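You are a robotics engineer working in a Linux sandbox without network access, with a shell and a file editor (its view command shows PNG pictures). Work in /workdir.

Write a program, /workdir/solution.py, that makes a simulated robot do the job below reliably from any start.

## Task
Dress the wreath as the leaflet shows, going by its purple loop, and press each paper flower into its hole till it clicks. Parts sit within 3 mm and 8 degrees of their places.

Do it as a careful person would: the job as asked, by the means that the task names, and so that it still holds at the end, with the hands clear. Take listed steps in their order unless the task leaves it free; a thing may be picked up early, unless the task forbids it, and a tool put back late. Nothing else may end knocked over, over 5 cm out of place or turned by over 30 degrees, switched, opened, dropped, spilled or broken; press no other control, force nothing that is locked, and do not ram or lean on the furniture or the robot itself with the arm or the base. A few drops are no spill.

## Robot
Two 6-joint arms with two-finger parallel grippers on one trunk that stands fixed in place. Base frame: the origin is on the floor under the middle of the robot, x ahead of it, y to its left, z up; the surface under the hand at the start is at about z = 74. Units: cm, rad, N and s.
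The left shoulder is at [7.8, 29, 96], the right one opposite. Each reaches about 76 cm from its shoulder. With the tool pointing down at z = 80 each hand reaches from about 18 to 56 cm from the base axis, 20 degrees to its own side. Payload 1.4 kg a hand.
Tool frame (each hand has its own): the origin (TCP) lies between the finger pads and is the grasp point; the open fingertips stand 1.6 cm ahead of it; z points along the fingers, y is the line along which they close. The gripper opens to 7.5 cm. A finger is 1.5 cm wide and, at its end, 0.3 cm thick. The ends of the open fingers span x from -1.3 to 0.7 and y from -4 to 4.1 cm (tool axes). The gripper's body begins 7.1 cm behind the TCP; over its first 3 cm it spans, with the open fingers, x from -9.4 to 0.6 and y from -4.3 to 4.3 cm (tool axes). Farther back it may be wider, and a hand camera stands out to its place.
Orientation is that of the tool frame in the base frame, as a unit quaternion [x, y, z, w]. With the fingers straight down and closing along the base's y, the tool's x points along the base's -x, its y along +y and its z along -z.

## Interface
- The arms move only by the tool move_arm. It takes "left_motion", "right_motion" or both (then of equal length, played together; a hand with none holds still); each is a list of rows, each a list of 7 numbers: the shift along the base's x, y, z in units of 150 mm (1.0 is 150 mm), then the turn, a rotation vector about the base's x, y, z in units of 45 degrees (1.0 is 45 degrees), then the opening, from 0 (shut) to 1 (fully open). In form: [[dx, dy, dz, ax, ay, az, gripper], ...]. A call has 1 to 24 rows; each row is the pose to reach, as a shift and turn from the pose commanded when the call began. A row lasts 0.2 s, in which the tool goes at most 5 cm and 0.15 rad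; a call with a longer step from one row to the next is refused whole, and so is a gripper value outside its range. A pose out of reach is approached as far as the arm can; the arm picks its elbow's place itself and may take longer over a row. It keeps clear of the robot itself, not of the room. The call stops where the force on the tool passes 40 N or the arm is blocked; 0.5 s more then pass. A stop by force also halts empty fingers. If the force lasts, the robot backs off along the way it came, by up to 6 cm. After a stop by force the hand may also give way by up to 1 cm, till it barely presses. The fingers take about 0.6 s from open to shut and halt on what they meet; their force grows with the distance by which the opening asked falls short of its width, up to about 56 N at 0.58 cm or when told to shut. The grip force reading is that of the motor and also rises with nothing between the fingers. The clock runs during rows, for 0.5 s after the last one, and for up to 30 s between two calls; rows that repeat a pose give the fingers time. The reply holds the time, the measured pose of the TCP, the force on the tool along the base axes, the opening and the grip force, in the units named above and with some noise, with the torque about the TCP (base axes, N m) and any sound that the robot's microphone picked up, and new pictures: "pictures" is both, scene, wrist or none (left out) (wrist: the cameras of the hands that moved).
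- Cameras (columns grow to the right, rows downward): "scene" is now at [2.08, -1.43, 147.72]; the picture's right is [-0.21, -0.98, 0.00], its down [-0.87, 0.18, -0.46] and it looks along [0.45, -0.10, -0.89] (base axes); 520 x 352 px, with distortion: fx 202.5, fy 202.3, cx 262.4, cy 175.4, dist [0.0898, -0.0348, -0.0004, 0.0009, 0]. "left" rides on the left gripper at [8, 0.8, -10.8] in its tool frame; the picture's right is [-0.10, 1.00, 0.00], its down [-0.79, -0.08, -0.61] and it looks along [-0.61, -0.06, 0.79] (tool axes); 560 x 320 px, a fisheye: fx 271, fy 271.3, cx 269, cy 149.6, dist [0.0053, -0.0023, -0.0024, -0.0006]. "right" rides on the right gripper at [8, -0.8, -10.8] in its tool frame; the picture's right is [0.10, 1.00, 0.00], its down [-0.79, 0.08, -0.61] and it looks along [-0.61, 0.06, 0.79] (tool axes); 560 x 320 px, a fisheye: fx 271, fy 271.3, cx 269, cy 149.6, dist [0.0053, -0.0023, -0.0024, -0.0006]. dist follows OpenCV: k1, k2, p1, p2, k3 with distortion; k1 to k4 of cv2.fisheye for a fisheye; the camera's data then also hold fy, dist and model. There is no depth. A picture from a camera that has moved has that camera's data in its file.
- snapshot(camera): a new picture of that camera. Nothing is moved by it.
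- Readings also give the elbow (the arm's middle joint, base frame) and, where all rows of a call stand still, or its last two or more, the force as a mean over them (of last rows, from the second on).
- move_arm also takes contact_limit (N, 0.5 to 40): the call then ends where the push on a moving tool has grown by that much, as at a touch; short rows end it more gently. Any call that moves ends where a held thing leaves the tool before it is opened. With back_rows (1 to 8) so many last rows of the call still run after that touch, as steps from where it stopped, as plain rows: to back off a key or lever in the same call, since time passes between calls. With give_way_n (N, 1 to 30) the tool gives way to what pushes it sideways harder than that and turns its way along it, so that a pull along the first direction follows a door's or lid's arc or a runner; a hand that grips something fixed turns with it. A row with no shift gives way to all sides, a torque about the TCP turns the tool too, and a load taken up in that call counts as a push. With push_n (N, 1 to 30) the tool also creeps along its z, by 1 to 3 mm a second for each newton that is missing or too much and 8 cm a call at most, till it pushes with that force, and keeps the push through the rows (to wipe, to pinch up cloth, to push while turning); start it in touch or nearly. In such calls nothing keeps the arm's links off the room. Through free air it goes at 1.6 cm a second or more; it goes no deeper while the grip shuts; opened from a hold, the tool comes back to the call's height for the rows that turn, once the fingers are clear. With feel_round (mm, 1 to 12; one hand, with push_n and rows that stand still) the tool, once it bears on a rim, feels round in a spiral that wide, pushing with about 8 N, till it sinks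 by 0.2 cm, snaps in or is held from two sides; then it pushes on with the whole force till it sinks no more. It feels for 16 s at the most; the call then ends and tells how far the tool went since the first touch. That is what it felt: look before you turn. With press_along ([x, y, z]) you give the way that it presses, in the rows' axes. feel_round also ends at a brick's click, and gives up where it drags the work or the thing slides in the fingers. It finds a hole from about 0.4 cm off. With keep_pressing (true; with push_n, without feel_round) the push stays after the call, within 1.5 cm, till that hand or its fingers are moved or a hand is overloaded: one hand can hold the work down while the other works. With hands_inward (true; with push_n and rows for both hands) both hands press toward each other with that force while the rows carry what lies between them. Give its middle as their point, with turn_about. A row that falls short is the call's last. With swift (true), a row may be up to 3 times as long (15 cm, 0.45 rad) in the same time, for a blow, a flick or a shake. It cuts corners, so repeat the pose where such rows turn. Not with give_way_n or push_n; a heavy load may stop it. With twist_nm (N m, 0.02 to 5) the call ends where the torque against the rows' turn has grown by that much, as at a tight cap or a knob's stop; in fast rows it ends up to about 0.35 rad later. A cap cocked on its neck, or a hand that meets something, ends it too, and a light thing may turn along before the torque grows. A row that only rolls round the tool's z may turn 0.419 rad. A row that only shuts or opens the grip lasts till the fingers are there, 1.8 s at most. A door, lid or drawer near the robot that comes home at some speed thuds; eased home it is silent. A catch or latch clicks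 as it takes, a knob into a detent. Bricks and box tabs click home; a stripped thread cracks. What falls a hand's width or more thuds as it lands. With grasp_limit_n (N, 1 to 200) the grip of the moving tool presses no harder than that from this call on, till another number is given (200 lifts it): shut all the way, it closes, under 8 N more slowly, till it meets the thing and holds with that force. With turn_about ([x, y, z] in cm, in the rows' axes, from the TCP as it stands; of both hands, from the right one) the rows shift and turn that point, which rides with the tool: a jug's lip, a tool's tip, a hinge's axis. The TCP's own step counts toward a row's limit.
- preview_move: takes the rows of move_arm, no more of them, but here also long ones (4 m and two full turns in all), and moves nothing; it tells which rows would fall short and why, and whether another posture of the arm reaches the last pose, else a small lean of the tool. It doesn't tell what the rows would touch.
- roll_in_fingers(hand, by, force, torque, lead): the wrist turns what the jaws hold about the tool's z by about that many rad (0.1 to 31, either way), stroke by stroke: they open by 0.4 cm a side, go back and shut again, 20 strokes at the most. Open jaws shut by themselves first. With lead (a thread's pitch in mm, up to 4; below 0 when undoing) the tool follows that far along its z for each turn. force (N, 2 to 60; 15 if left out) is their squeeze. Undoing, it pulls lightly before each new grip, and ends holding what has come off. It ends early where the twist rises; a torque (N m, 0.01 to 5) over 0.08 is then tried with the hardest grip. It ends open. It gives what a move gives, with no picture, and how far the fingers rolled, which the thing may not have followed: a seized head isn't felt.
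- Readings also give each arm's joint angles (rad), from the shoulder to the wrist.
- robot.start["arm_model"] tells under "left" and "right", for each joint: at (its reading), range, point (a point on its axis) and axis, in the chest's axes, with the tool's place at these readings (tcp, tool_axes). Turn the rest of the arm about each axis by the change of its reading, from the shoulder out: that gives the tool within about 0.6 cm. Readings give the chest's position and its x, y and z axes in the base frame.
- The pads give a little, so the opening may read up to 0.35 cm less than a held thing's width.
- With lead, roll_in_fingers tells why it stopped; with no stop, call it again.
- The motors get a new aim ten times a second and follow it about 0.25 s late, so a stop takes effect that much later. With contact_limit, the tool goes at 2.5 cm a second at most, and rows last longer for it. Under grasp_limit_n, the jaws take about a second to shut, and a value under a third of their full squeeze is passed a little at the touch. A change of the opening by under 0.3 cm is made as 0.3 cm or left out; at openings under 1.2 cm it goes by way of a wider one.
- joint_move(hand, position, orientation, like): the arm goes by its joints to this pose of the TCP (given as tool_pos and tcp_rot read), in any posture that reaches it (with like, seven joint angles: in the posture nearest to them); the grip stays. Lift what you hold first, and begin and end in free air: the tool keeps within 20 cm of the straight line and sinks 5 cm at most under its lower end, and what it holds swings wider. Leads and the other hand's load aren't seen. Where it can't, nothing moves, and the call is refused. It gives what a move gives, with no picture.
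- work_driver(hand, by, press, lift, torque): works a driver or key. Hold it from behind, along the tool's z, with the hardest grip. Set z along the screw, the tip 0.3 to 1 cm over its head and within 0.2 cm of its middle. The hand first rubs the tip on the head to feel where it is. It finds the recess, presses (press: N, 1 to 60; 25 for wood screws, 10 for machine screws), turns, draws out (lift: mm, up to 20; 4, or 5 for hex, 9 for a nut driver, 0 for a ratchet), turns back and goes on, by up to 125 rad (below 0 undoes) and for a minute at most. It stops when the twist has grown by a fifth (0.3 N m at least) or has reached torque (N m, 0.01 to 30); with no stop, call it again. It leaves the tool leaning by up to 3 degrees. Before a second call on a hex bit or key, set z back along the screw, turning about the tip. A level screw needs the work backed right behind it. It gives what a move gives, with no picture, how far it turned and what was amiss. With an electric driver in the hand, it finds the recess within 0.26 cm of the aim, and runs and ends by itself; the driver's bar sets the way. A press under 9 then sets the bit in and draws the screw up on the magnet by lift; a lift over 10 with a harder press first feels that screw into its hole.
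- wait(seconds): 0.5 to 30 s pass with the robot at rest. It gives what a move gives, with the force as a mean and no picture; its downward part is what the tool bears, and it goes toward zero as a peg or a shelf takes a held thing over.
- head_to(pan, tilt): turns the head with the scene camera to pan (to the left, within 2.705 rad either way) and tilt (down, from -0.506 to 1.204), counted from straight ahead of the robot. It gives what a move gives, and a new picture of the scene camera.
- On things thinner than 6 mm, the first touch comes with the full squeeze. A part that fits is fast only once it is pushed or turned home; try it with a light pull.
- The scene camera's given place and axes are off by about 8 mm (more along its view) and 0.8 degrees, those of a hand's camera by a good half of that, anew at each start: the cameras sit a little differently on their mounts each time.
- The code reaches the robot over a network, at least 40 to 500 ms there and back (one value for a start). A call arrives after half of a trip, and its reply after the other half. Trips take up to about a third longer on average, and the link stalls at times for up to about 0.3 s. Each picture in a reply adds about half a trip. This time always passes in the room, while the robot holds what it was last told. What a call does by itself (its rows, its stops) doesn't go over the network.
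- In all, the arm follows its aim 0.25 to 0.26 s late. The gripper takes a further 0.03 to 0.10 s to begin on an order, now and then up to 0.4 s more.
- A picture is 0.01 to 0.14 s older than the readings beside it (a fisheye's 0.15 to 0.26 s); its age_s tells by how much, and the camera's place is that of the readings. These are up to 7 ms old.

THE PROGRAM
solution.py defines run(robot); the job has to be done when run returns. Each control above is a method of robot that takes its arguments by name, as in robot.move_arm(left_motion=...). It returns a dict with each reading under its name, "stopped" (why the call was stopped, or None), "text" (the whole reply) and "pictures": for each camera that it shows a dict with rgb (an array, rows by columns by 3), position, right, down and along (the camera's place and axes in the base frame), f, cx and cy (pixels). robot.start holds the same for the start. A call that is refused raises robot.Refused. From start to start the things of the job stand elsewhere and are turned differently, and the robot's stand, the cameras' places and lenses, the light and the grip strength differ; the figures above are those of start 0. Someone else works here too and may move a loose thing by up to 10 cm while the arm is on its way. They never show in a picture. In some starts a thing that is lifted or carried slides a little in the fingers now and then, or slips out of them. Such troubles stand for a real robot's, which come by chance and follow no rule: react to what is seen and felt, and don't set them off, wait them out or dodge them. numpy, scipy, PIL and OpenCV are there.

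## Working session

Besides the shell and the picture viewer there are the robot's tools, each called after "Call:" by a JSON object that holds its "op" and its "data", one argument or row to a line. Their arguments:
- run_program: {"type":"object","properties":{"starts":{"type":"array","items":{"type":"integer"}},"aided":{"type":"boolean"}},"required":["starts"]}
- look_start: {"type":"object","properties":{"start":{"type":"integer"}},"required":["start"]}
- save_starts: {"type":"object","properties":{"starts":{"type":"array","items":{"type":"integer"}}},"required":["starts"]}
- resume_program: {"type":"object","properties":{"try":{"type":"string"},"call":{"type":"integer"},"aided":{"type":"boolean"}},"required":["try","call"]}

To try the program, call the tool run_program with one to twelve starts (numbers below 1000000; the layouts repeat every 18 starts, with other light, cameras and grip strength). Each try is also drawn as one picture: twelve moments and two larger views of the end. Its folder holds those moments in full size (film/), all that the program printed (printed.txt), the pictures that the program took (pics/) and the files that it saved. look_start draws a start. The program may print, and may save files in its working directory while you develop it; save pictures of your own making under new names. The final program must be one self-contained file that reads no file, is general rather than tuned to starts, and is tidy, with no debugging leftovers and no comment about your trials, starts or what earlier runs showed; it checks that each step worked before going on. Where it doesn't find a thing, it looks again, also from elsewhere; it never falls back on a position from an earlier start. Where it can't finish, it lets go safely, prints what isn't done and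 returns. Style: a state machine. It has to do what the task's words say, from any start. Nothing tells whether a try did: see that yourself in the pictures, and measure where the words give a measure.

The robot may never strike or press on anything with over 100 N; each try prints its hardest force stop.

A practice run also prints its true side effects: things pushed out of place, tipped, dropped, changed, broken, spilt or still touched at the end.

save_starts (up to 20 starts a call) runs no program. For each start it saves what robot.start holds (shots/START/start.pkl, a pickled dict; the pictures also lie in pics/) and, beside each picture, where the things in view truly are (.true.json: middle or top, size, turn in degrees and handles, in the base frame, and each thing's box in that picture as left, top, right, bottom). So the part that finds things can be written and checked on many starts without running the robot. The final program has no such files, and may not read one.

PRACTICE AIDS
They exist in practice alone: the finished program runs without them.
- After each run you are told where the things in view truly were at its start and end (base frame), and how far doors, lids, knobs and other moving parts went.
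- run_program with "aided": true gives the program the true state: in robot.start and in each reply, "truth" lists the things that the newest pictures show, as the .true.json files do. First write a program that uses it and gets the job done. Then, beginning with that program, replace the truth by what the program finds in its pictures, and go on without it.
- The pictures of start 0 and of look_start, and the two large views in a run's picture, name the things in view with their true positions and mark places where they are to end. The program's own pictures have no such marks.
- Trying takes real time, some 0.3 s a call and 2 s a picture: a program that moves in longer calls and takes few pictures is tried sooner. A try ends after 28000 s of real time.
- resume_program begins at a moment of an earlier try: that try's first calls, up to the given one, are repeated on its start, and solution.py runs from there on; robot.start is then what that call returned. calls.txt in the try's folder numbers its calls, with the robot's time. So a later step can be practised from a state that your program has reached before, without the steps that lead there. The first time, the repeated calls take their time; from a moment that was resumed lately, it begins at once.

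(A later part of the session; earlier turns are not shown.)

```bash
cd /workdir && cat src/p8_plan.py
```

```text
# ---------------------------------------------------------------- planning

# The hand as balls. A finger's rows are x, z and radius; the palm's are x, y, z and radius.
FINGER = np.array([[0.5, 1.4, 0.2], [-0.3, 1.4, 0.2], [0.45, 0.7, 0.28], [-0.8, 0.7, 0.28], [0.45, 0, 0.35], [-1.3, 0, 0.35],
                   [-2, -0.75, 0.45], [0.3, -1.5, 0.55], [-1.2, -1.5, 0.55], [-2.7, -1.5, 0.55], [-3.4, -2.35, 0.65],
                   [0.1, -3.2, 0.75], [-2.1, -3.2, 0.75], [-4.1, -3.2, 0.75], [-5.15, -4.35, 0.8], [0, -5.5, 0.9],
                   [-3, -5.5, 0.9], [-6.2, -5.5, 0.9]])
PALM = np.array([[x, y, -6.5, radius] for x, radius in ((-0.4, 1.4), (-4.4, 1.4), (-8.3, 1.7)) for y in (-3.8, 0, 3.8)]
                + [[-4.4, 0, -11, 4.5], [-4.4, 0, -16.6, 4], [3.5, 0, -12, 1.3], [8.7, -1, -11.7, 1.7], [8.7, 1, -11.7, 1.7]])

# Costs have no unit: a comfortable pose costs about 1.
HOPELESS = 16
DETOUR = 6  # laying a flower down to take it anew
BLIND = 2.5  # taking a flower by the earlier looks, as the robot's body hides it from the hand
SLANTS = np.radians(np.arange(20, 57, 6))  # angles between the fingers and a flower's axis at which its peg shows
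HOVER = 5.5
PRESS_FORCES = (21, 26, 31)

Grasp = namedtuple("Grasp", "p R way opening cost numbers")  # the way leads from the grasp up to where the hand waits


def balls(arm, a, p, R, opening):
    """Centres and radii of balls that fill the hand and the wrist."""
    parts = np.vstack([np.c_[FINGER[:, 0], side * FINGER[:, 2], FINGER[:, 1:]] for side in (1, -1)] + [PALM])
    sides = np.r_[np.repeat([1, -1], len(FINGER)), np.zeros(len(PALM))]
    local = parts[:, :3] + np.asarray(opening)[..., None, None] / 2 * np.outer(sides, [0, 1, 0])
    pitch_joint, wrist = np.moveaxis(arm.chain.joints(a)[..., 1:, :], -2, 0)
    motor = wrist - 5.5 * (rot(2, a[..., 0]) @ rot(1, a[..., 1:4].sum(-1)))[..., 0]
    centres = np.concatenate([p[..., None, :] + local @ np.swapaxes(R, -1, -2), np.stack([motor, pitch_joint], -2)], -2)
    return centres, np.r_[parts[:, 3], 4.8, 4]


def pinch(gap, scale=0.35):
    """The cost of passing this close."""
    return np.exp(-np.maximum(gap, 0) / scale) + 2 * np.maximum(-gap, 0) / scale


def joint_cost(arm, a):
    room = np.minimum(a - arm.chain.limits[:, 0], arm.chain.limits[:, 1] - a) / [0.15, 0.15, 0.4, 0.15, 0.15, 0.15]
    return 3 * (np.clip(1 - room, 0, 1) ** 2).sum(-1) + HOPELESS * (room.min(-1) < 0.05) + np.maximum(-room, 0).sum(-1)


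def body_cost(arm, a, opening, margin=0.0):
    """The robot keeps clear of itself by its own readings, so these count here."""
    centres, radii = balls(arm, a, *arm.chain.forward(a), opening)
    return 4 * pinch((body_distance(centres) - radii).min(-1) - margin - 0.5, 0.5)


def pose_cost(world, arm, p, R, opening, margin=0.0):
    """How hard these poses are to reach, and how close to other things they bring the hand."""
    a = arm.solve(p, R)
    cost = joint_cost(arm, a) + 2 * norm(arm.pose(a)[0] - p)
    for failed in arm.failures:
        cost += 4 * np.exp(-norm(a - failed) ** 2 / 0.1)
    near = cost < 2 * HOPELESS
    a, opening = a[near], np.broadcast_to(opening, cost.shape)[near]
    centres, radii = balls(arm, a, p[near], R[near], opening)
    cost[near] += 0.6 * pinch(world.distance(centres) - radii - margin).sum(-1) + body_cost(arm, a, opening, margin)
    return np.where(near, cost, cost + HOPELESS)


def sight_cost(distance, target, eye, reaches, width):
    """What stands between a camera and what it is to see, by a function that gives the distance from such things."""
    points = target[..., None, :] + np.array(reaches)[:, None] * unit(eye - target)[..., None, :]
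    return pinch(distance(points) - width).max(-1)


def hiding(distance, flower, eye):
    """How much such things hide a flower from a hand's camera close by. Above 1, a part of it does not show."""
    return sight_cost(distance, flower.waist, eye, [5.2, 7, 9], 1.0)


def plan_route(world, arm, goal, hold):
    """Angles on the way to a goal: straight through joint space, bowed where that would come too close."""
    def path(bow, t):
        return arm.angles + t[:, None] * (goal - arm.angles) + (4 * t * (1 - t))[:, None] * bow[..., None, :]

    def cost(bow):
        a = path(bow, np.linspace(0.04, 0.96, 14))
        p, R = arm.pose(a)
        centres, radii = balls(arm, a, p, R, arm.opening)
        gaps = (np.min([centres[..., 2] - TABLE_Z - 6] + [box_distance(box, centres) - 2 for box in world.boxes], 0) - radii).min(-1)
        total = joint_cost(arm, a) + body_cost(arm, a, arm.opening, 1.0)
        if hold:
            tip = p + R @ hold.tip
            gaps = np.minimum(gaps, tip[..., 2] - TABLE_Z - 6)
            total += 0.3 * pinch(on_plan(world.table, tip[..., :2]) - 3, 2) + 0.1 * np.maximum(tip[..., 2] - TABLE_Z - 10, 0)
        return (total + 4 * pinch(gaps, 0.6)).mean(-1) + 2 * norm(bow)

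    bow = np.zeros((1, 6))
    if cost(bow)[0] > 0.3:
        bow = np.vstack([bow, search(cost, [-0.3, -0.6, -0.6, -0.6, -0.5, -0.5], [0.3, 0.3, 0.6, 0.6, 0.5, 0.5], 300)[0]])
    bow = bow[cost(bow).argmin()]
    return path(bow, np.array([0.15, 0.35, 0.6, 0.85]) if bow.any() else np.zeros(0))


VIEW_BOUNDS = np.array([[-0.7, -0.9, -2, -0.35, -0.35, 14], [1.3, 0.9, 2, 0.35, -0.05, 40]])


def viewing(arm, target, x):
    """Tool poses and lines of sight for rows of pitch, swing, roll, the target's place in the picture and its range."""
    R = rot(2, bearing(target - arm.chain.base)) @ rot(1, np.pi - x[..., 0]) @ rot(0, x[..., 1]) @ rot(2, x[..., 2])
    place, axes = arm.camera_mount()
    ray = apply(R @ axes, unit(lifted(x[..., 3:5], 1)))
    return target - x[..., 5:] * ray - R @ place, R, ray


def view_cost(world, arm, p, R):
    return pose_cost(world, arm, p, R, arm.FULL_OPENING, 1.5) + pinch((p + 1.6 * R[..., 2])[..., 2] - TABLE_Z - 8)


def plan_view(world, arm, target, distance, other_ray=None):
    """Angles for a look at a place: from above, or across an earlier line of sight."""
    def cost(x):
        p, R, ray = viewing(arm, target, x)
        aim = 3 * (1 + ray[:, 2]) if other_ray is None else 6 * (ray @ other_ray - 0.65) ** 2 + 6 * (ray[:, 2] + 0.75) ** 2
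        return (view_cost(world, arm, p, R) + aim + ((x[:, 5] - distance) / 10) ** 2
                + sum(sight_cost(things, target, target - ray, [5, 7, 10], 1.5) for things in (world.distance, body_distance))
                + 0.15 * norm(arm.solve(p, R) - arm.angles))

    return arm.solve(*viewing(arm, target, search(cost, *VIEW_BOUNDS)[0])[:2])


def plan_calibration(world, arm, count=7):
    """Angles for looks at the whole ring, as unlike each other as can be."""
    low, high = VIEW_BOUNDS * [0.8, 0.7, 0.8, 0.4, 1, 0] + [[0, 0, 0, 0, 0.08, 23], [0, 0, 0, 0, -0.15, 36]]
    p, R, ray = viewing(arm, lifted(world.ring[:2], RING_TOP), RANDOM.uniform(low, high, (4000, 6)))
    a = arm.solve(p, R)[(view_cost(world, arm, p, R) < 0.4) & (ray[:, 2] < -0.6) & (p[:, 2] > TABLE_Z + 11)]
    chosen = [a[norm(a - a.mean(0)).argmin()]]
    while len(chosen) < count:
        chosen.append(a[norm((a[:, None] - np.array(chosen)) * [2, 2, 2, 1, 1, 0.7]).min(1).argmax()])
    return sorted(chosen, key=lambda angles: angles[5])


def holding(hold, heading, tilt=0.0):
    """Tool axes that tilt the held flower toward a heading, about the fingers' closing line."""
    side = unit([0, 1, 0] - hold.axis[1] * hold.axis)
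    return rot(2, heading) @ rot(1, tilt) @ np.array([np.cross(side, hold.axis), side, hold.axis])


def plan_insertion(world, arm, hold, k):
    """The cost and the heading of the best way to set this flower into a hole."""
    headings = np.radians(np.arange(0, 360, 4))
    hole, R = world.holes[k], holding(hold, headings)
    p, opening = hole - PEG * UP - R @ hold.tip, hold.kind.width + 0.8
    above = arm.solve(p + (HOVER + PEG) * UP, R)
    home = arm.solve(p, R)
    sight = arm.camera_mount()[0] - hold.tip
    cost = (pose_cost(world, arm, p, R, opening) + body_cost(arm, arm.pressing(home, hold.tip, PRESS_FORCES[0]), opening)
            + 0.5 * joint_cost(arm, above) + 0.2 * (above[:, 4] ** 2 + above[:, 5] ** 2) + 10 * np.maximum(1 - home[:, 2], 0) ** 2
            + 1.2 * sight_cost(world.distance, hole, hole + R @ sight, [3, 4, 5, 6.5], 0.7)
            + 0.5 * ((np.arccos(unit(sight) @ hold.axis) - 0.98) / 0.1) ** 2 + (hold.axis[1] / 0.3) ** 2 + (hold.axis[1] / 0.5) ** 8)
    return cost.min(), headings[cost.argmin()]


def insertion_costs(world, arm, k, slants=SLANTS):
    """What filling this hole would cost, for each slant of the flower in the fingers."""
    holds = (Flower(world.pattern[k], np.array([0, 0, 0.7]), direction(np.pi - slant, np.pi)) for slant in slants)
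    return np.array([plan_insertion(world, arm, hold, k)[0] for hold in holds])


def plan_order(world, arms):
    """The order of the holes: the easiest in which the finished wreath could be taken apart, reversed."""
    def cost(k):
        trial.seated = set(range(HOLES)) - {k, *order}
        return min(insertion_costs(trial, arm, k, SLANTS[2:5]).min() for arm in arms)

    trial, order = copy.copy(world), []
    trial.flowers = []
    while len(order) < HOLES:
        order.insert(0, min(set(range(HOLES)) - set(order), key=cost))
    return order


def slant_of(axis):
    """The angle from the fingers to a held flower's peg, positive toward the camera."""
    return np.arctan2(-axis[..., 0], -axis[..., 2])


def rolling_cost(kind):
    """What it adds that a flower comes to rest off its peg."""
    return DETOUR * (kind.sideways / 2.2) ** 2


def detour_cost(outlook, kind, slant):
    """The cost of going on by way of the table: from most grips a flower can be laid on its peg, else on its side."""
    def laying(tilt):
        return np.minimum(np.abs(slant - tilt - 0.1), np.abs(slant + tilt - 0.1)) ** 2 / 0.3

    best = min(costs.min() for costs in outlook.values())
    return best + DETOUR + np.minimum(laying(kind.lying + 0.2), rolling_cost(kind) + laying(kind.sideways))


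def plan_grasp(world, arm, flower, outlook, near=None):
    """The best grasp, with what follows it. One along a lying flower only serves to drag it.

    Its numbers are heading, lean, side tilt, opening, offset, depth and the angle of the way to the fingers."""
    planted = world.planted(flower)
    balanced = flower.axis[2] > 0.95 and not planted  # on its peg's tip, so that a touch fells it

    def pose(x):
        R = rot(2, x[..., 0]) @ rot(0, x[..., 2]) @ rot(1, np.pi - x[..., 1])
        way = -(R @ rot(1, x[..., 6]))[..., 2]
        # Along a flower, one finger is to meet the bloom first and the other to hook behind the peg.
        hook = (flower.axis @ R)[..., 1:2] ** 4 * (0.75 * R[..., 0] - 1.7 * flower.axis * [1, 1, 0])
        return flower.waist - apply(R[..., 1:], x[..., 4:6]) + 0.15 * R[..., 0] + hook, R, 5.8 * way / np.maximum(way[..., 2:], 0.6)

    def cost(x):
        p, R, way = pose(x)
        axis, eye = flower.axis @ R, p + R @ arm.camera_mount()[0]
        slant, skew, side, opening, offset = slant_of(axis), axis[:, 1], x[:, 2], x[:, 3], x[:, 4]
        direct = np.interp(slant, SLANTS, outlook[arm], 99, 99) + 99 * (np.abs(skew) > 0.35)
        crosswise = np.minimum(direct, detour_cost(outlook, flower.kind, slant)) + (60 if planted else 6) * skew ** 2 + 20 * skew ** 4
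        lengthwise = (detour_cost(outlook, flower.kind, flower.kind.lying) + 3.5
                      + 40 * (R[..., 1] @ np.cross(flower.axis, UP)) ** 2 + 99 * (abs(flower.axis[2]) > 0.7))
        total = (np.minimum(crosswise, lengthwise) + 2 * side ** 2 + (30 if balanced else 2) * offset ** 2
                 + 4 * (x[:, 5] - 0.45) ** 2 + 2 * (x[:, 6] - x[:, 1] / 2) ** 2 + 2 * np.maximum(5.5 - way[:, 2], 0)
                 + (30 if balanced else 4) * pinch((opening - flower.kind.width) / 2, 0.3))
        worst = pose_cost(world, arm, p, R, opening)
        fair = total + worst < np.percentile(total + worst, 30) + 1
        for share in (0.3, 0.6, 1):
            worst[fair] = np.maximum(worst[fair], pose_cost(world, arm, (p + share * way)[fair], R[fair], opening[fair]))
        by_things, by_body = (hiding(things, flower, eye) + hiding(things, flower, eye + way) for things in (world.distance, body_distance))
        return total + worst + 2 * by_things + np.minimum(2 * by_body, BLIND) + 99 * ~fair

    radial = bearing(flower.waist - arm.chain.base)
    low = np.array([radial - 2.5, -0.8, -0.7, flower.kind.width + 0.5, -0.6, 0.2, -0.6])
    high = np.array([radial + 2.5, 1.05, 0.7, arm.FULL_OPENING, 0.6, 1.3, 0.6])
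    if near:
        reach = np.array([0.25, 0.15, 0.15, 2, 1, 1, 0.3])
        low, high = np.maximum(low, near.numbers - reach), np.minimum(high, near.numbers + reach)
    x, value = search(cost, low, high, 600 if near else 12000)
    return Grasp(*pose(x), x[3], value, x)


def place_cost(world, xy):
    """How bad these places are for a flower to lie in: near other things, or near an edge."""
    around = lifted(xy[:, None] + circle([0.1, 3.6], 8), world.ground(xy)[:, None] + 1.5)
    return np.abs(world.distance(around) - 1.5).sum(1) + 3 * pinch(on_plan(world.table, xy) - 5, 1.5)


def plan_drag(world, arm):
    """The tool's pose after it has slid a flower along the table to where there is more room."""
    p, R = arm.pose()

    def pose(x):
        return p + lifted(x[..., :2], 0.3), rot(2, x[..., 2]) @ R @ rot(1, x[..., 3])

    def cost(x):
        worst = np.max([pose_cost(world, arm, *pose(share * x), arm.opening + 1.5) for share in (0.4, 0.7, 1)], 0)
        return 3 * worst + place_cost(world, p[:2] + x[:, :2]) + 0.05 * norm(x[:, :2]) ** 2 + 4 * norm(x[:, 2:]) ** 2

    reach = np.array([5, 5, 0.4, 0.2])
    return pose(search(cost, -reach, reach)[0])


def plan_lay_down(world, arm, hold, outlook):
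    """The tool's pose that lays the held flower where it can be taken in a better grip."""
    kind = hold.kind

    def pose(x):
        R = holding(hold, x[..., 2], x[..., 3])
        level = world.ground(x[..., :2])
        waist = lifted(x[..., :2], level + resting_height(kind, x[..., 3]))
        p = waist - R @ hold.waist
        lowest = p[..., 2] + 1.6 * R[..., 2, 2] - 0.7 * np.abs(R[..., 2, 0]) - 3 * np.abs(R[..., 2, 1])
        return p + np.maximum(level + 0.3 - lowest, 0.1)[..., None] * UP, R, level

    def cost(x):
        p, R, level = pose(x)
        on_peg = np.abs(x[:, 3]) < 1.53
        tilt = np.where(on_peg, kind.lying, kind.sideways)
        waist = lifted(x[:, :2], level + resting_height(kind, tilt))
        slant = np.where(on_peg, x[:, 4], tilt - 0.5)
        again = stance(x[:, 2] + np.pi * (x[:, 3] < 0), slant - tilt)
        rest = np.min([pose_cost(world, taker, waist - 0.8 * again[..., 2], again, kind.width + 2)
                       + np.where(on_peg, np.interp(slant, SLANTS, costs), rolling_cost(kind) + costs.min())
                       for taker, costs in outlook.items()], 0)
        return (pose_cost(world, arm, p, R, kind.width + 1.2) + 0.5 * joint_cost(arm, arm.solve(p + 6 * UP, R)) + rest
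                + place_cost(world, x[:, :2]) + ((np.abs(x[:, 3]) - tilt) / 0.25) ** 2 + 0.015 * norm(p - arm.pose()[0]))

    x0, y0 = arm.chain.base[:2]
    found = []
    for sign in (1, -1):
        tilts = np.sort(sign * np.clip(sign * (slant_of(hold.axis) - np.array([-0.85, 1.1])), 0.6, kind.sideways + 0.3))
        found.append(search(cost, [20, y0 - 55, -np.pi, tilts[0], SLANTS[0]], [x0 + 58, y0 + 55, np.pi, tilts[1], SLANTS[-1]], 12000))
    return pose(min(found, key=lambda result: result[1])[0])[:2]
```

```bash
cd /workdir && cp -r src /tmp/src_039 && cat src/p*.py > solution.py && python3 -m py_compile solution.py && grep -nE 'open\(|pickle|truth|print\(' solution.py; python3 -c "
import numpy as np
r=np.random.default_rng(77)
L=r.permutation(18)
print([int(18*r.integers(20000,50000)+l) for l in L], L)"
```

```text
1577:            print("Could not find the wreath and read the leaflet.")
1591:                print(f"Could not calibrate the {arm.side} arm.")
1939:        print(f"Not done: holes {left}, counted clockwise from the loop." if left else "Every flower has clicked into its hole.")
[554319, 724247, 830245, 604154, 888181, 470458, 741870, 436825, 446882, 382287, 834396, 459077, 447412, 607530, 543266, 499840, 550743, 539309] [ 9 17 13  2  7 10  0  1 14  3  6  5  4 12  8 16 15 11]
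```

Call:
{"op": "run_program", "data": {
  "starts": [554319,724247,830245,604154,888181,470458,741870,436825,446882,382287,834396,459077],
  "aided": false
}}

```text
start 554319: the program ran to its end; ended at 2321 s after 1088 calls; force stops 0; side effects: none; picture: runs/039_start554319/film.png
truly, at the start (base frame, cm): leafy wreath ring middle [48.5, -12.9, 75.2], turned -90.0 degrees; peony head middle [30.1, 19.5, 76.5], turned -180.0 degrees; rose head middle [32.4, -33.8, 75.2], turned 73.0 degrees; chrysanthemum head middle [45.8, -54.1, 76.2], turned -163.0 degrees; hydrangea head middle [71.9, 18.0, 76.6], turned -129.0 degrees; rose head middle [29.7, -42.6, 75.2], turned -125.0 degrees; rose head middle [53.3, 5.6, 75.2], turned -106.0 degrees; peony head middle [53.6, -54.1, 76.5], turned 173.0 degrees; chrysanthemum head middle [42.6, 9.1, 76.2], turned -95.0 degrees; rose head middle [64.0, 11.4, 75.2], turned 58.0 degrees; hydrangea head middle [54.9, -37.9, 77.4], turned 120.0 degrees; rose head middle [48.8, -33.5, 75.2], turned 16.0 degrees; chrysanthemum head middle [49.1, 20.0, 77.0], turned -91.0 degrees; peony head middle [36.1, -53.7, 76.5], turned -46.0 degrees; rose head middle [34.4, 31.5, 75.2], turned -1.0 degrees; chrysanthemum head middle [63.7, 30.3, 76.2], turned -97.0 degrees
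truly, at the end (base frame, cm): leafy wreath ring middle [49.1, -12.4, 75.2], turned -92.0 degrees; peony head middle [45.0, -2.1, 77.0], turned -133.0 degrees; rose head middle [53.7, -3.3, 76.8], turned 115.0 degrees; chrysanthemum head middle [40.6, -20.3, 76.7], turned -66.0 degrees; hydrangea head middle [44.4, -22.7, 77.1], turned -102.0 degrees; rose head middle [58.7, -10.6, 76.8], turned -136.0 degrees; rose head middle [53.2, -22.0, 76.8], turned -79.0 degrees; peony head middle [56.6, -19.1, 77.0], turned -85.0 degrees; chrysanthemum head middle [38.3, -7.8, 76.7], turned -53.0 degrees; rose head middle [41.0, -4.3, 76.8], turned -152.0 degrees; hydrangea head middle [57.0, -6.4, 77.1], turned 175.0 degrees; rose head middle [38.1, -16.6, 76.8], turned -147.0 degrees; chrysanthemum head middle [49.5, -1.8, 76.7], turned -130.0 degrees; peony head middle [37.2, -12.2, 77.0], turned -40.0 degrees; rose head middle [48.9, -23.3, 76.8], turned -177.0 degrees; chrysanthemum head middle [58.5, -15.0, 76.7], turned -92.0 degrees
Every flower has clicked into its hole.

start 724247: the program ran to its end; ended at 1917 s after 942 calls; force stops 0; side effects: none; picture: runs/039_start724247/film.png
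truly, at the start (base frame, cm): leafy wreath ring middle [43.5, -12.9, 75.2], turned -90.0 degrees; peony head middle [39.0, 32.5, 76.5], turned -31.0 degrees; rose head middle [51.9, -32.0, 75.2], turned 180.0 degrees; chrysanthemum head middle [48.3, -52.9, 76.2], turned -165.0 degrees; hydrangea head middle [47.0, 25.2, 75.6], turned 42.0 degrees; rose head middle [25.7, -31.8, 75.2], turned 93.0 degrees; rose head middle [54.6, 6.2, 75.2], turned -164.0 degrees; peony head middle [35.6, -33.7, 76.5], turned -21.0 degrees; chrysanthemum head middle [24.4, 10.8, 76.2], turned 37.0 degrees; rose head middle [62.8, 5.7, 75.2], turned -62.0 degrees; hydrangea head middle [24.8, -42.4, 76.6], turned 17.0 degrees; rose head middle [66.3, -46.9, 75.2], turned -68.0 degrees; chrysanthemum head middle [48.9, 8.8, 76.2], turned 132.0 degrees; peony head middle [36.2, -55.7, 76.5], turned -27.0 degrees; rose head middle [30.7, 30.9, 75.2], turned 178.0 degrees; chrysanthemum head middle [33.8, 6.4, 76.2], turned -83.0 degrees
truly, at the end (base frame, cm): leafy wreath ring middle [43.6, -13.1, 75.2], turned -91.0 degrees; peony head middle [51.2, -19.7, 77.0], turned 119.0 degrees; rose head middle [32.6, -17.4, 76.8], turned -96.0 degrees; chrysanthemum head middle [43.9, -2.5, 76.7], turned 14.0 degrees; hydrangea head middle [51.4, -7.0, 77.1], turned -51.0 degrees; rose head middle [43.5, -23.9, 76.8], turned 173.0 degrees; rose head middle [47.8, -22.6, 76.8], turned -115.0 degrees; peony head middle [31.7, -13.0, 77.0], turned -35.0 degrees; chrysanthemum head middle [35.2, -21.1, 76.7], turned -89.0 degrees; rose head middle [53.1, -11.1, 76.8], turned 138.0 degrees; hydrangea head middle [39.0, -23.4, 77.1], turned 16.0 degrees; rose head middle [48.1, -3.9,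 76.8], turned 158.0 degrees; chrysanthemum head middle [32.8, -8.6, 76.7], turned 101.0 degrees; peony head middle [39.4, -2.8, 77.0], turned -80.0 degrees; rose head middle [35.5, -5.0, 76.8], turned 75.0 degrees; chrysanthemum head middle [53.1, -15.6, 76.7], turned -150.0 degrees
Every flower has clicked into its hole.

start 830245: the program ran to its end; ended at 2114 s after 948 calls; force stops 0; side effects: none; picture: runs/039_start830245/film.png
truly, at the start (base frame, cm): leafy wreath ring middle [39.7, 7.2, 75.2], turned -90.0 degrees; peony head middle [44.6, 45.0, 76.5], turned 179.0 degrees; rose head middle [43.5, -34.8, 75.2], turned -105.0 degrees; chrysanthemum head middle [20.1, -18.1, 76.2], turned 67.0 degrees; hydrangea head middle [44.8, 34.8, 77.4], turned -99.0 degrees; rose head middle [17.9, -9.5, 75.2], turned -91.0 degrees; rose head middle [53.2, 35.6, 75.2], turned -166.0 degrees; peony head middle [30.4, -33.0, 76.5], turned 76.0 degrees; chrysanthemum head middle [24.8, 18.9, 76.1], turned 121.0 degrees; rose head middle [35.1, 45.7, 75.2], turned 159.0 degrees; hydrangea head middle [48.1, -25.7, 77.4], turned -90.0 degrees; rose head middle [32.0, -14.7, 76.2], turned 132.0 degrees; chrysanthemum head middle [37.5, 35.9, 77.0], turned -99.0 degrees; peony head middle [55.0, -15.8, 76.5], turned 40.0 degrees; rose head middle [22.0, 44.7, 75.2], turned -75.0 degrees; chrysanthemum head middle [62.6, 42.0, 76.2], turned 126.0 degrees
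truly, at the end (base frame, cm): leafy wreath ring middle [39.5, 7.2, 75.2], turned -90.0 degrees; peony head middle [35.2, 17.4, 77.0], turned -98.0 degrees; rose head middle [43.8, -2.2, 76.8], turned -110.0 degrees; chrysanthemum head middle [31.2, -0.8, 76.7], turned 5.0 degrees; hydrangea head middle [47.3, 13.4, 77.1], turned 155.0 degrees; rose head middle [49.1, 9.3, 76.8], turned 135.0 degrees; rose head middle [43.9, 16.5, 76.8], turned 101.0 degrees; peony head middle [27.7, 7.2, 77.0], turned 108.0 degrees; chrysanthemum head middle [39.7, 17.9, 76.7], turned 172.0 degrees; rose head middle [39.5, -3.6, 76.8], turned 118.0 degrees; hydrangea head middle [35.1, -3.1, 77.1], turned 115.0 degrees; rose head middle [28.6, 2.8, 76.8], turned -108.0 degrees; chrysanthemum head middle [28.6, 11.6, 76.7], turned -31.0 degrees; peony head middle [47.2, 0.7, 77.0], turned 57.0 degrees; rose head middle [31.3, 15.2, 76.8], turned -114.0 degrees; chrysanthemum head middle [49.0, 4.8, 76.7], turned 102.0 degrees
Every flower has clicked into its hole.

start 604154: the program ran to its end; ended at 1834 s after 908 calls; force stops 0; side effects: none; picture: runs/039_start604154/film.png
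truly, at the start (base frame, cm): leafy wreath ring middle [45.2, -2.8, 75.2], turned -94.0 degrees; peony head middle [30.9, 22.3, 77.3], turned -90.0 degrees; rose head middle [56.6, -33.6, 76.2], turned 16.0 degrees; chrysanthemum head middle [72.8, -38.3, 76.2], turned -4.0 degrees; hydrangea head middle [62.2, 18.9, 76.6], turned -176.0 degrees; rose head middle [37.2, -41.2, 76.3], turned -101.0 degrees; rose head middle [38.3, 22.3, 77.1], turned -90.0 degrees; peony head middle [24.3, -32.1, 76.5], turned 175.0 degrees; chrysanthemum head middle [33.9, 41.2, 76.2], turned -122.0 degrees; rose head middle [25.2, 21.8, 75.2], turned -25.0 degrees; hydrangea head middle [29.0, -44.1, 76.6], turned -86.0 degrees; rose head middle [36.2, -24.0, 75.2], turned 35.0 degrees; chrysanthemum head middle [65.5, 25.3, 76.2], turned -170.0 degrees; peony head middle [49.4, -43.6, 76.5], turned 33.0 degrees; rose head middle [55.3, 35.6, 75.2], turned -11.0 degrees; chrysanthemum head middle [53.0, 42.3, 76.2], turned 85.0 degrees
truly, at the end (base frame, cm): leafy wreath ring middle [45.2, -2.6, 75.2], turned -93.0 degrees; peony head middle [41.5, 7.8, 77.0], turned -31.0 degrees; rose head middle [50.1, 6.3, 76.8], turned 103.0 degrees; chrysanthemum head middle [46.0, 8.0, 76.7], turned -4.0 degrees; hydrangea head middle [53.3, 3.2, 77.1], turned 87.0 degrees; rose head middle [54.9, -1.0, 76.8], turned -149.0 degrees; rose head middle [49.1, -12.3, 76.8], turned -80.0 degrees; peony head middle [33.4, -2.1, 77.0], turned 0.0 degrees; chrysanthemum head middle [36.5, -10.3, 76.7], turned 111.0 degrees; rose head middle [37.5, 5.7, 76.8], turned 95.0 degrees; hydrangea head middle [40.3, -12.7, 77.1], turned 27.0 degrees; rose head middle [34.1, -6.5, 76.8], turned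 22.0 degrees; chrysanthemum head middle [54.6, -5.5, 76.7], turned 133.0 degrees; peony head middle [52.6, -9.5, 77.0], turned 12.0 degrees; rose head middle [44.7, -13.5, 76.8], turned -168.0 degrees; chrysanthemum head middle [34.6, 2.3, 76.7], turned 95.0 degrees
Every flower has clicked into its hole.

start 888181: the program ran to its end; ended at 2625 s after 1048 calls; force stops 0; side effects: none; picture: runs/039_start888181/film.png
truly, at the start (base frame, cm): leafy wreath ring middle [47.6, -17.9, 75.2], turned -86.0 degrees; peony head middle [36.3, 26.0, 76.5], turned 107.0 degrees; rose head middle [56.4, -60.2, 75.2], turned -70.0 degrees; chrysanthemum head middle [40.6, -40.3, 77.0], turned 110.0 degrees; hydrangea head middle [66.8, 12.8, 76.6], turned -57.0 degrees; rose head middle [57.1, -39.5, 76.2], turned 52.0 degrees; rose head middle [47.0, 3.7, 76.2], turned -115.0 degrees; peony head middle [69.5, -46.6, 76.5], turned 5.0 degrees; chrysanthemum head middle [62.2, 3.4, 76.2], turned 116.0 degrees; rose head middle [28.8, 2.5, 75.2], turned -174.0 degrees; hydrangea head middle [40.2, -63.5, 76.6], turned -143.0 degrees; rose head middle [30.7, -46.2, 75.2], turned 118.0 degrees; chrysanthemum head middle [43.7, 20.8, 76.2], turned -179.0 degrees; peony head middle [68.8, -55.4, 76.5], turned 145.0 degrees; rose head middle [30.2, 14.7, 75.2], turned -120.0 degrees; chrysanthemum head middle [52.0, 25.8, 76.2], turned -15.0 degrees
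truly, at the end (base frame, cm): leafy wreath ring middle [47.9, -17.7, 75.2], turned -86.0 degrees; peony head middle [36.2, -18.6, 77.0], turned 72.0 degrees; rose head middle [53.0, -26.8, 76.8], turned -161.0 degrees; chrysanthemum head middle [40.3, -26.4, 76.7], turned -67.0 degrees; hydrangea head middle [44.4, -28.3, 77.1], turned 66.0 degrees; rose head middle [48.8, -28.5, 76.8], turned 170.0 degrees; rose head middle [51.6, -8.1, 76.8], turned 139.0 degrees; peony head middle [42.8, -7.9, 77.0], turned -63.0 degrees; chrysanthemum head middle [36.8, -14.2, 76.7], turned 95.0 degrees; rose head middle [57.3, -14.8, 76.8], turned 112.0 degrees; hydrangea head middle [55.2, -10.9, 77.1], turned -125.0 degrees; rose head middle [37.4, -23.0, 76.8], turned 118.0 degrees; chrysanthemum head middle [47.3, -7.1, 76.7], turned -159.0 degrees; peony head middle [56.1, -23.5, 77.0], turned -172.0 degrees; rose head middle [39.1, -10.4, 76.8], turned 109.0 degrees; chrysanthemum head middle [57.6, -19.3, 76.7], turned 55.0 degrees
Every flower has clicked into its hole.

start 470458: the program ran to its end; ended at 1976 s after 877 calls; force stops 0; side effects: none; picture: runs/039_start470458/film.png
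truly, at the start (base frame, cm): leafy wreath ring middle [48.1, -3.6, 75.2], turned -90.0 degrees; peony head middle [32.4, 27.1, 76.5], turned -58.0 degrees; rose head middle [49.5, -44.3, 75.2], turned -5.0 degrees; chrysanthemum head middle [41.2, -25.0, 76.2], turned 0.0 degrees; hydrangea head middle [72.0, 29.6, 76.6], turned 166.0 degrees; rose head middle [39.7, -44.5, 75.2], turned -47.0 degrees; rose head middle [46.0, 37.5, 75.2], turned 137.0 degrees; peony head middle [58.7, -40.2, 76.5], turned -87.0 degrees; chrysanthemum head middle [48.0, 16.9, 76.2], turned -142.0 degrees; rose head middle [65.7, 21.3, 75.2], turned 75.0 degrees; hydrangea head middle [67.7, -24.2, 76.6], turned -13.0 degrees; rose head middle [31.1, -24.7, 75.2], turned -97.0 degrees; chrysanthemum head middle [53.5, 37.3, 76.2], turned -11.0 degrees; peony head middle [65.4, -32.3, 76.5], turned 134.0 degrees; rose head middle [31.4, 43.1, 75.2], turned 62.0 degrees; chrysanthemum head middle [39.4, 36.9, 76.2], turned 130.0 degrees
truly, at the end (base frame, cm): leafy wreath ring middle [48.3, -3.6, 75.2], turned -91.0 degrees; peony head middle [36.4, -3.6, 77.0], turned -29.0 degrees; rose head middle [52.5, -13.1, 76.8], turned -129.0 degrees; chrysanthemum head middle [39.9, -11.6, 76.7], turned 124.0 degrees; hydrangea head middle [43.8, -13.9, 77.1], turned 170.0 degrees; rose head middle [57.8, -1.6, 76.8], turned 179.0 degrees; rose head middle [52.8, 5.6, 76.8], turned 139.0 degrees; peony head middle [44.0, 6.6, 77.0], turned -57.0 degrees; chrysanthemum head middle [57.8, -6.1, 76.7], turned -97.0 degrees; rose head middle [48.2, -14.5, 76.8], turned 20.0 degrees; hydrangea head middle [56.1, 2.5, 77.1], turned 52.0 degrees; rose head middle [37.3, -8.0, 76.8],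 turned -84.0 degrees; chrysanthemum head middle [48.5, 7.0, 76.7], turned -16.0 degrees; peony head middle [55.9, -10.2, 77.0], turned -160.0 degrees; rose head middle [40.1, 4.4, 76.8], turned 82.0 degrees; chrysanthemum head middle [37.4, 0.8, 76.7], turned 31.0 degrees
Every flower has clicked into its hole.

start 741870: the program ran to its end; ended at 2156 s after 1041 calls; force stops 0; side effects: none; picture: runs/039_start741870/film.png
truly, at the start (base frame, cm): leafy wreath ring middle [39.1, -11.9, 75.2], turned -88.0 degrees; peony head middle [55.8, 21.3, 76.5], turned 144.0 degrees; rose head middle [49.1, -53.8, 75.2], turned 94.0 degrees; chrysanthemum head middle [62.0, -38.5, 76.2], turned 137.0 degrees; hydrangea head middle [30.1, 27.7, 76.6], turned -4.0 degrees; rose head middle [23.8, -55.2, 75.2], turned -127.0 degrees; rose head middle [39.2, 27.5, 75.2], turned -9.0 degrees; peony head middle [48.7, -33.1, 76.5], turned -136.0 degrees; chrysanthemum head middle [20.1, 8.4, 76.2], turned -178.0 degrees; rose head middle [33.3, 19.7, 77.1], turned -90.0 degrees; hydrangea head middle [52.2, -47.0, 76.6], turned 178.0 degrees; rose head middle [19.3, -43.3, 75.2], turned -95.0 degrees; chrysanthemum head middle [56.0, 12.2, 76.2], turned -117.0 degrees; peony head middle [32.5, -55.5, 76.5], turned -72.0 degrees; rose head middle [22.4, 22.1, 76.2], turned 170.0 degrees; chrysanthemum head middle [42.6, 8.5, 76.2], turned 31.0 degrees
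truly, at the end (base frame, cm): leafy wreath ring middle [39.9, -10.7, 75.2], turned -93.0 degrees; peony head middle [47.3, -17.6, 77.0], turned 141.0 degrees; rose head middle [43.8, -20.4, 76.8], turned -134.0 degrees; chrysanthemum head middle [49.3, -13.6, 76.7], turned 171.0 degrees; hydrangea head middle [35.0, -20.8, 77.1], turned -1.0 degrees; rose head middle [39.5, -21.5, 76.8], turned -158.0 degrees; rose head middle [44.8, -1.7, 76.8], turned 137.0 degrees; peony head middle [28.1, -10.2, 77.0], turned -129.0 degrees; chrysanthemum head middle [31.3, -18.4, 76.7], turned -56.0 degrees; rose head middle [49.6, -9.1, 76.8], turned -84.0 degrees; hydrangea head middle [48.0, -4.9, 77.1], turned -81.0 degrees; rose head middle [28.8, -14.6, 76.8], turned -57.0 degrees; chrysanthemum head middle [40.6, -0.1, 76.7], turned -134.0 degrees; peony head middle [36.1, -0.3, 77.0], turned -85.0 degrees; rose head middle [32.1, -2.3, 76.8], turned 65.0 degrees; chrysanthemum head middle [29.3, -5.8, 76.7], turned -25.0 degrees
Every flower has clicked into its hole.

start 436825: the program ran to its end; ended at 1743 s after 845 calls; force stops 0; side effects: none; picture: runs/039_start436825/film.png
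truly, at the start (base frame, cm): leafy wreath ring middle [39.6, -2.4, 75.2], turned 88.0 degrees; peony head middle [23.0, 42.2, 76.5], turned -149.0 degrees; rose head middle [33.3, -30.7, 77.1], turned -90.0 degrees; chrysanthemum head middle [20.9, -23.0, 76.2], turned 24.0 degrees; hydrangea head middle [40.1, 43.5, 76.6], turned -96.0 degrees; rose head middle [34.8, -42.3, 75.2], turned -102.0 degrees; rose head middle [37.0, 17.6, 75.2], turned -164.0 degrees; peony head middle [61.7, -36.3, 76.5], turned 16.0 degrees; chrysanthemum head middle [46.3, 19.6, 76.2], turned -4.0 degrees; rose head middle [24.4, 20.5, 75.2], turned 72.0 degrees; hydrangea head middle [44.8, -41.3, 76.6], turned 22.0 degrees; rose head middle [24.7, -37.0, 75.2], turned 45.0 degrees; chrysanthemum head middle [63.1, 37.2, 76.2], turned 177.0 degrees; peony head middle [58.8, -25.9, 76.5], turned 136.0 degrees; rose head middle [33.8, 47.7, 75.2], turned 70.0 degrees; chrysanthemum head middle [55.8, 38.6, 76.2], turned 140.0 degrees
truly, at the end (base frame, cm): leafy wreath ring middle [39.2, -2.4, 75.2], turned 90.0 degrees; peony head middle [51.0, -2.3, 77.0], turned 24.0 degrees; rose head middle [34.9, -11.7, 76.8], turned -73.0 degrees; chrysanthemum head middle [39.2, -13.1, 76.7], turned -122.0 degrees; hydrangea head middle [43.5, 7.9, 77.1], turned 125.0 degrees; rose head middle [29.7, -4.6, 76.8], turned -87.0 degrees; rose head middle [34.8, 7.0, 76.8], turned 52.0 degrees; peony head middle [43.6, -12.6, 77.0], turned 87.0 degrees; chrysanthemum head middle [50.1, -6.7, 76.7], turned -4.0 degrees; rose head middle [39.1, 8.4, 76.8], turned 154.0 degrees; hydrangea head middle [31.5, -8.7, 77.1], turned 159.0 degrees; rose head middle [50.1, 2.1, 76.8], turned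 108.0 degrees; chrysanthemum head middle [29.7, -0.1, 76.7], turned 107.0 degrees; peony head middle [31.5, 4.0, 77.0], turned -70.0 degrees; rose head middle [47.5, -10.3, 76.8], turned -160.0 degrees; chrysanthemum head middle [47.4, 5.7, 76.7], turned 108.0 degrees
Every flower has clicked into its hole.

start 446882: the program ran to its end; ended at 2157 s after 1032 calls; force stops 0; side effects: none; picture: runs/039_start446882/film.png
truly, at the start (base frame, cm): leafy wreath ring middle [41.6, -3.5, 75.2], turned -89.0 degrees; peony head middle [21.5, 21.5, 76.5], turned 87.0 degrees; rose head middle [59.8, -38.4, 75.2], turned -177.0 degrees; chrysanthemum head middle [20.4, -21.6, 76.2], turned 100.0 degrees; hydrangea head middle [49.8, 36.5, 76.6], turned -52.0 degrees; rose head middle [20.4, -35.7, 76.3], turned 159.0 degrees; rose head middle [28.0, 15.0, 76.3], turned -99.0 degrees; peony head middle [23.2, -46.5, 76.5], turned -65.0 degrees; chrysanthemum head middle [60.6, 25.7, 76.2], turned 53.0 degrees; rose head middle [36.0, 39.3, 75.2], turned -92.0 degrees; hydrangea head middle [57.9, -27.2, 76.6], turned 47.0 degrees; rose head middle [52.8, -47.5, 75.2], turned 79.0 degrees; chrysanthemum head middle [42.7, 37.4, 76.2], turned -2.0 degrees; peony head middle [31.1, -42.1, 76.5], turned 177.0 degrees; rose head middle [29.7, 40.8, 75.2], turned 77.0 degrees; chrysanthemum head middle [47.0, 17.2, 76.2], turned 18.0 degrees
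truly, at the end (base frame, cm): leafy wreath ring middle [41.2, -3.9, 75.2], turned -88.0 degrees; peony head middle [36.4, 6.1, 77.0], turned -175.0 degrees; rose head middle [46.0, -13.1, 76.8], turned -138.0 degrees; chrysanthemum head middle [33.3, -12.3, 76.7], turned -38.0 degrees; hydrangea head middle [37.3, -14.4, 77.1], turned -46.0 degrees; rose head middle [50.6, -1.3, 76.8], turned 94.0 degrees; rose head middle [45.2, 5.6, 76.8], turned -12.0 degrees; peony head middle [29.4, -4.5, 77.0], turned 135.0 degrees; chrysanthemum head middle [50.8, -5.8, 76.7], turned 56.0 degrees; rose head middle [32.6, 3.7, 76.8], turned 72.0 degrees; hydrangea head middle [48.6, 2.7, 77.1], turned -46.0 degrees; rose head middle [30.5, -8.8, 76.8], turned -112.0 degrees; chrysanthemum head middle [30.1, 0.0, 76.7], turned -13.0 degrees; peony head middle [49.2, -10.0, 77.0], turned -77.0 degrees; rose head middle [41.8, -14.7, 76.8], turned 155.0 degrees; chrysanthemum head middle [40.8, 6.8, 76.7], turned 52.0 degrees
Every flower has clicked into its hole.

start 382287: the program ran to its end; ended at 2418 s after 981 calls; force stops 0; side effects: none; picture: runs/039_start382287/film.png
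truly, at the start (base frame, cm): leafy wreath ring middle [43.5, 7.1, 75.2], turned -90.0 degrees; peony head middle [25.5, 29.3, 76.5], turned 165.0 degrees; rose head middle [27.4, -33.6, 75.2], turned 96.0 degrees; chrysanthemum head middle [51.0, -32.5, 76.2], turned -129.0 degrees; hydrangea head middle [40.2, 52.8, 76.6], turned -50.0 degrees; rose head middle [24.0, -20.7, 76.3], turned -177.0 degrees; rose head middle [34.1, 26.1, 75.2], turned -78.0 degrees; peony head middle [37.6, -12.2, 75.5], turned -60.0 degrees; chrysanthemum head middle [61.1, 28.1, 76.2], turned 28.0 degrees; rose head middle [38.0, 45.3, 75.2], turned 9.0 degrees; hydrangea head middle [40.1, -28.6, 75.6], turned 180.0 degrees; rose head middle [36.6, -38.4, 75.2], turned 99.0 degrees; chrysanthemum head middle [45.1, 48.6, 76.2], turned 116.0 degrees; peony head middle [61.6, -18.0, 76.5], turned 68.0 degrees; rose head middle [25.7, 40.1, 75.2], turned -119.0 degrees; chrysanthemum head middle [51.7, 23.6, 76.2], turned -29.0 degrees
truly, at the end (base frame, cm): leafy wreath ring middle [44.3, 6.9, 75.2], turned -93.0 degrees; peony head middle [40.4, 17.2, 77.0], turned 69.0 degrees; rose head middle [48.3, -2.7, 76.8], turned -125.0 degrees; chrysanthemum head middle [35.7, -0.9, 76.7], turned -140.0 degrees; hydrangea head middle [52.3, 12.8, 77.1], turned -155.0 degrees; rose head middle [43.9, -3.9, 76.8], turned -67.0 degrees; rose head middle [33.2, 2.9, 76.8], turned -80.0 degrees; peony head middle [32.5, 7.3, 77.0], turned -79.0 degrees; chrysanthemum head middle [53.7, 4.1, 76.7], turned -45.0 degrees; rose head middle [53.9, 8.6, 76.8], turned 161.0 degrees; hydrangea head middle [39.5, -3.3, 77.1], turned 12.0 degrees; rose head middle [49.1, 15.9, 76.8], turned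 105.0 degrees; chrysanthemum head middle [33.6, 11.7, 76.7], turned 61.0 degrees; peony head middle [51.7, 0.1, 77.0], turned 96.0 degrees; rose head middle [36.4, 15.2, 76.8], turned -80.0 degrees; chrysanthemum head middle [44.9, 17.5, 76.7], turned -71.0 degrees
Every flower has clicked into its hole.

start 834396: the program ran to its end; ended at 2787 s after 1270 calls; force stops 0; side effects: wreath mum2 is still touched; picture: runs/039_start834396/film.png
truly, at the start (base frame, cm): leafy wreath ring middle [51.6, 1.9, 75.2], turned -89.0 degrees; peony head middle [29.7, 22.3, 76.5], turned 167.0 degrees; rose head middle [28.4, -24.8, 75.2], turned -162.0 degrees; chrysanthemum head middle [72.4, -38.6, 76.2], turned 82.0 degrees; hydrangea head middle [67.4, 34.6, 76.6], turned -114.0 degrees; rose head middle [29.8, -13.3, 75.2], turned -118.0 degrees; rose head middle [36.5, 33.3, 76.2], turned 133.0 degrees; peony head middle [59.2, -46.2, 76.5], turned -105.0 degrees; chrysanthemum head middle [62.9, 25.9, 76.2], turned 106.0 degrees; rose head middle [43.5, 41.7, 75.2], turned 16.0 degrees; hydrangea head middle [42.8, -47.7, 76.6], turned -57.0 degrees; rose head middle [50.6, -18.6, 75.2], turned 63.0 degrees; chrysanthemum head middle [30.5, 15.5, 76.2], turned 82.0 degrees; peony head middle [64.8, -19.5, 76.5], turned -2.0 degrees; rose head middle [29.2, 30.5, 75.2], turned -2.0 degrees; chrysanthemum head middle [50.7, 22.3, 77.0], turned -90.0 degrees
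truly, at the end (base frame, cm): leafy wreath ring middle [51.5, 2.0, 75.2], turned -89.0 degrees; peony head middle [39.7, 1.7, 77.0], turned -150.0 degrees; rose head middle [40.7, -2.7, 76.8], turned 166.0 degrees; chrysanthemum head middle [43.5, -6.3, 76.7], turned 140.0 degrees; hydrangea head middle [47.4, -8.5, 77.1], turned -106.0 degrees; rose head middle [51.9, -8.8, 76.8], turned -135.0 degrees; rose head middle [55.7, 11.4, 76.8], turned -43.0 degrees; peony head middle [46.9, 12.1, 77.0], turned -31.0 degrees; chrysanthemum head middle [51.4, 12.6, 76.7], turned 92.0 degrees; rose head middle [43.1, 9.8, 76.8], turned -155.0 degrees; hydrangea head middle [59.1, 8.4, 77.1], turned -80.0 degrees; rose head middle [56.1, -7.3, 76.8], turned -129.0 degrees; peony head middle [59.4, -4.3, 77.0], turned 78.0 degrees; rose head middle [61.0, 4.4, 76.8], turned 114.0 degrees; chrysanthemum head middle [61.1, -0.1, 76.7], turned -72.0 degrees
Not done: holes [9], counted clockwise from the loop.

start 459077: the program ran to its end; ended at 1845 s after 873 calls; force stops 0; side effects: none; picture: runs/039_start459077/film.png
truly, at the start (base frame, cm): leafy wreath ring middle [43.5, -2.9, 75.2], turned -90.0 degrees; peony head middle [36.1, 17.9, 76.5], turned -20.0 degrees; rose head middle [62.2, -23.1, 75.2], turned 40.0 degrees; chrysanthemum head middle [45.8, -46.4, 76.2], turned 121.0 degrees; hydrangea head middle [48.5, 16.8, 75.6], turned 63.0 degrees; rose head middle [27.3, -27.6, 76.2], turned 161.0 degrees; rose head middle [68.9, 34.1, 75.2], turned 48.0 degrees; peony head middle [28.2, -42.5, 76.5], turned 93.0 degrees; chrysanthemum head middle [60.6, 23.1, 76.2], turned 171.0 degrees; rose head middle [57.4, 40.8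, 75.2], turned 1.0 degrees; hydrangea head middle [62.5, -32.0, 76.6], turned 37.0 degrees; rose head middle [46.2, -22.2, 75.2], turned 167.0 degrees; chrysanthemum head middle [34.1, 39.9, 76.2], turned -41.0 degrees; peony head middle [58.2, -44.8, 76.5], turned 88.0 degrees; rose head middle [46.4, 39.5, 75.2], turned -168.0 degrees; chrysanthemum head middle [24.2, 23.0, 76.2], turned 6.0 degrees
truly, at the end (base frame, cm): leafy wreath ring middle [44.0, -2.8, 75.2], turned -89.0 degrees; peony head middle [39.5, 7.3, 77.0], turned 68.0 degrees; rose head middle [48.5, -12.2, 76.8], turned 164.0 degrees; chrysanthemum head middle [53.6, -5.0, 76.7], turned -152.0 degrees; hydrangea head middle [39.8, -13.2, 77.1], turned 175.0 degrees; rose head middle [35.6, 5.0, 76.8], turned -88.0 degrees; rose head middle [48.2, 6.5, 76.8], turned 90.0 degrees; peony head middle [32.2, -3.0, 77.0], turned -97.0 degrees; chrysanthemum head middle [33.0, 1.4, 76.7], turned 137.0 degrees; rose head middle [44.2, -13.6, 76.8], turned 167.0 degrees; hydrangea head middle [51.6, 3.6, 77.1], turned 119.0 degrees; rose head middle [33.2, -7.4, 76.8], turned -113.0 degrees; chrysanthemum head middle [43.9, 7.9, 76.7], turned -170.0 degrees; peony head middle [51.8, -9.1, 77.0], turned 174.0 degrees; rose head middle [53.5, -0.5, 76.8], turned 101.0 degrees; chrysanthemum head middle [35.8, -11.0, 76.7], turned -10.0 degrees
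Every flower has clicked into its hole.
```

View /workdir/runs/039_start834396/film.png

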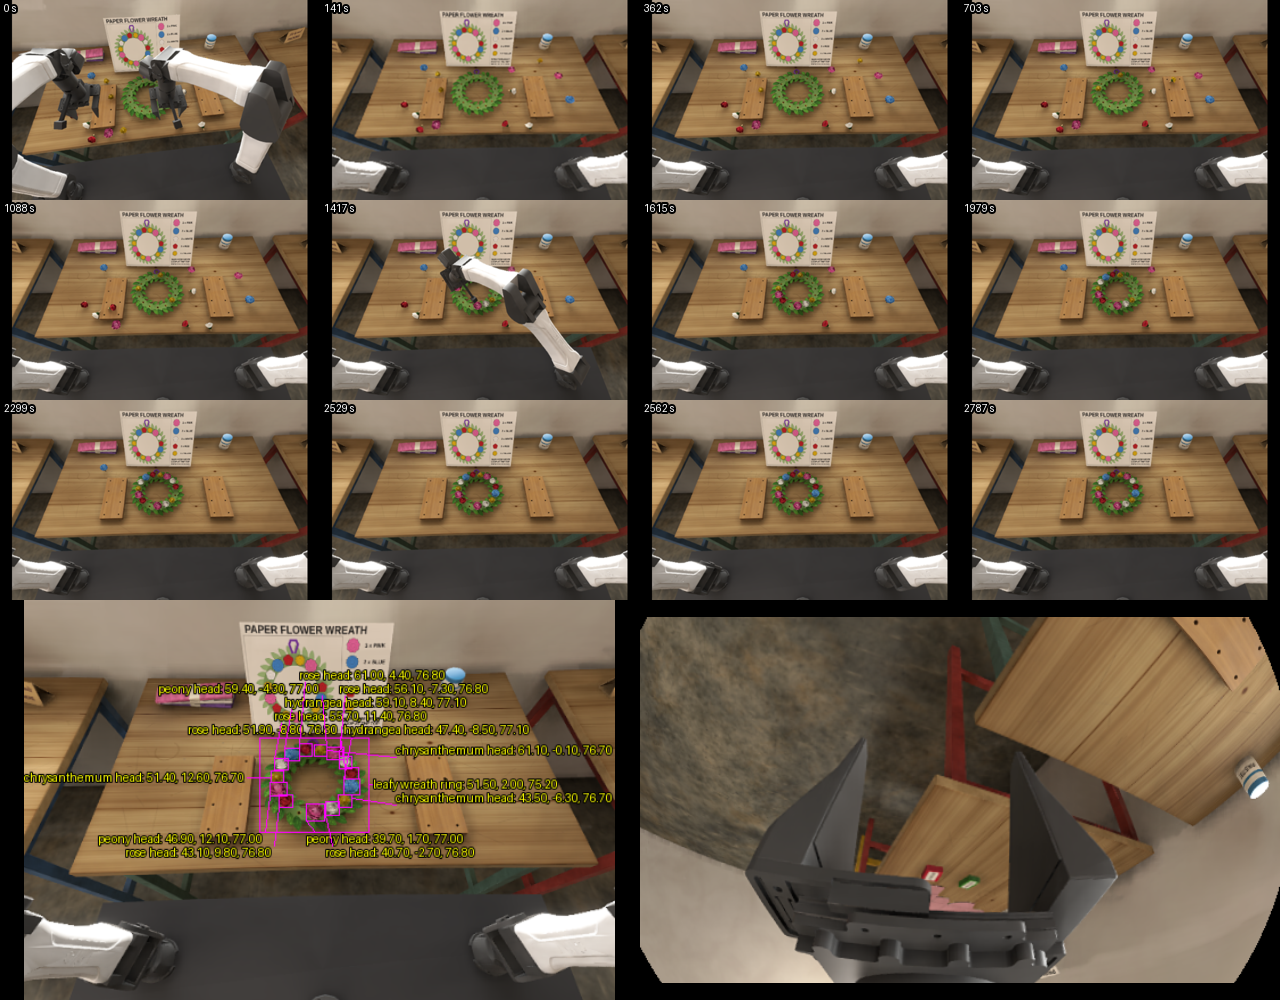

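```bash
cd /workdir && ls runs/039_start834396 runs/039_start834396/film && ls runs/039_start834396/pics | wc -l && ls runs/039_start834396/pics | tail -30 && cat runs/039_start834396/printed.txt
```

```text
runs/039_start834396:
calls.txt
film
film.png
pics
printed.txt
solution.py

runs/039_start834396/film:
00_0s.png
01_141s.png
02_362s.png
03_703s.png
04_1088s.png
05_1417s.png
06_1615s.png
07_1979s.png
08_2299s.png
09_2529s.png
10_2562s.png
11_2787s.png
672
948_scene.json
948_scene.png
952_right.json
952_right.png
955_right.json
955_right.png
958_right.json
958_right.png
961_right.json
961_right.png
964_right.json
964_right.png
968_right.json
968_right.png
971_right.json
971_right.png
972_scene.json
972_scene.png
974_right.json
974_right.png
984_right.json
984_right.png
986_right.json
986_right.png
988_right.json
988_right.png
990_right.json
990_right.png
998_scene.json
998_scene.png
Not done: holes [9], counted clockwise from the loop.
```

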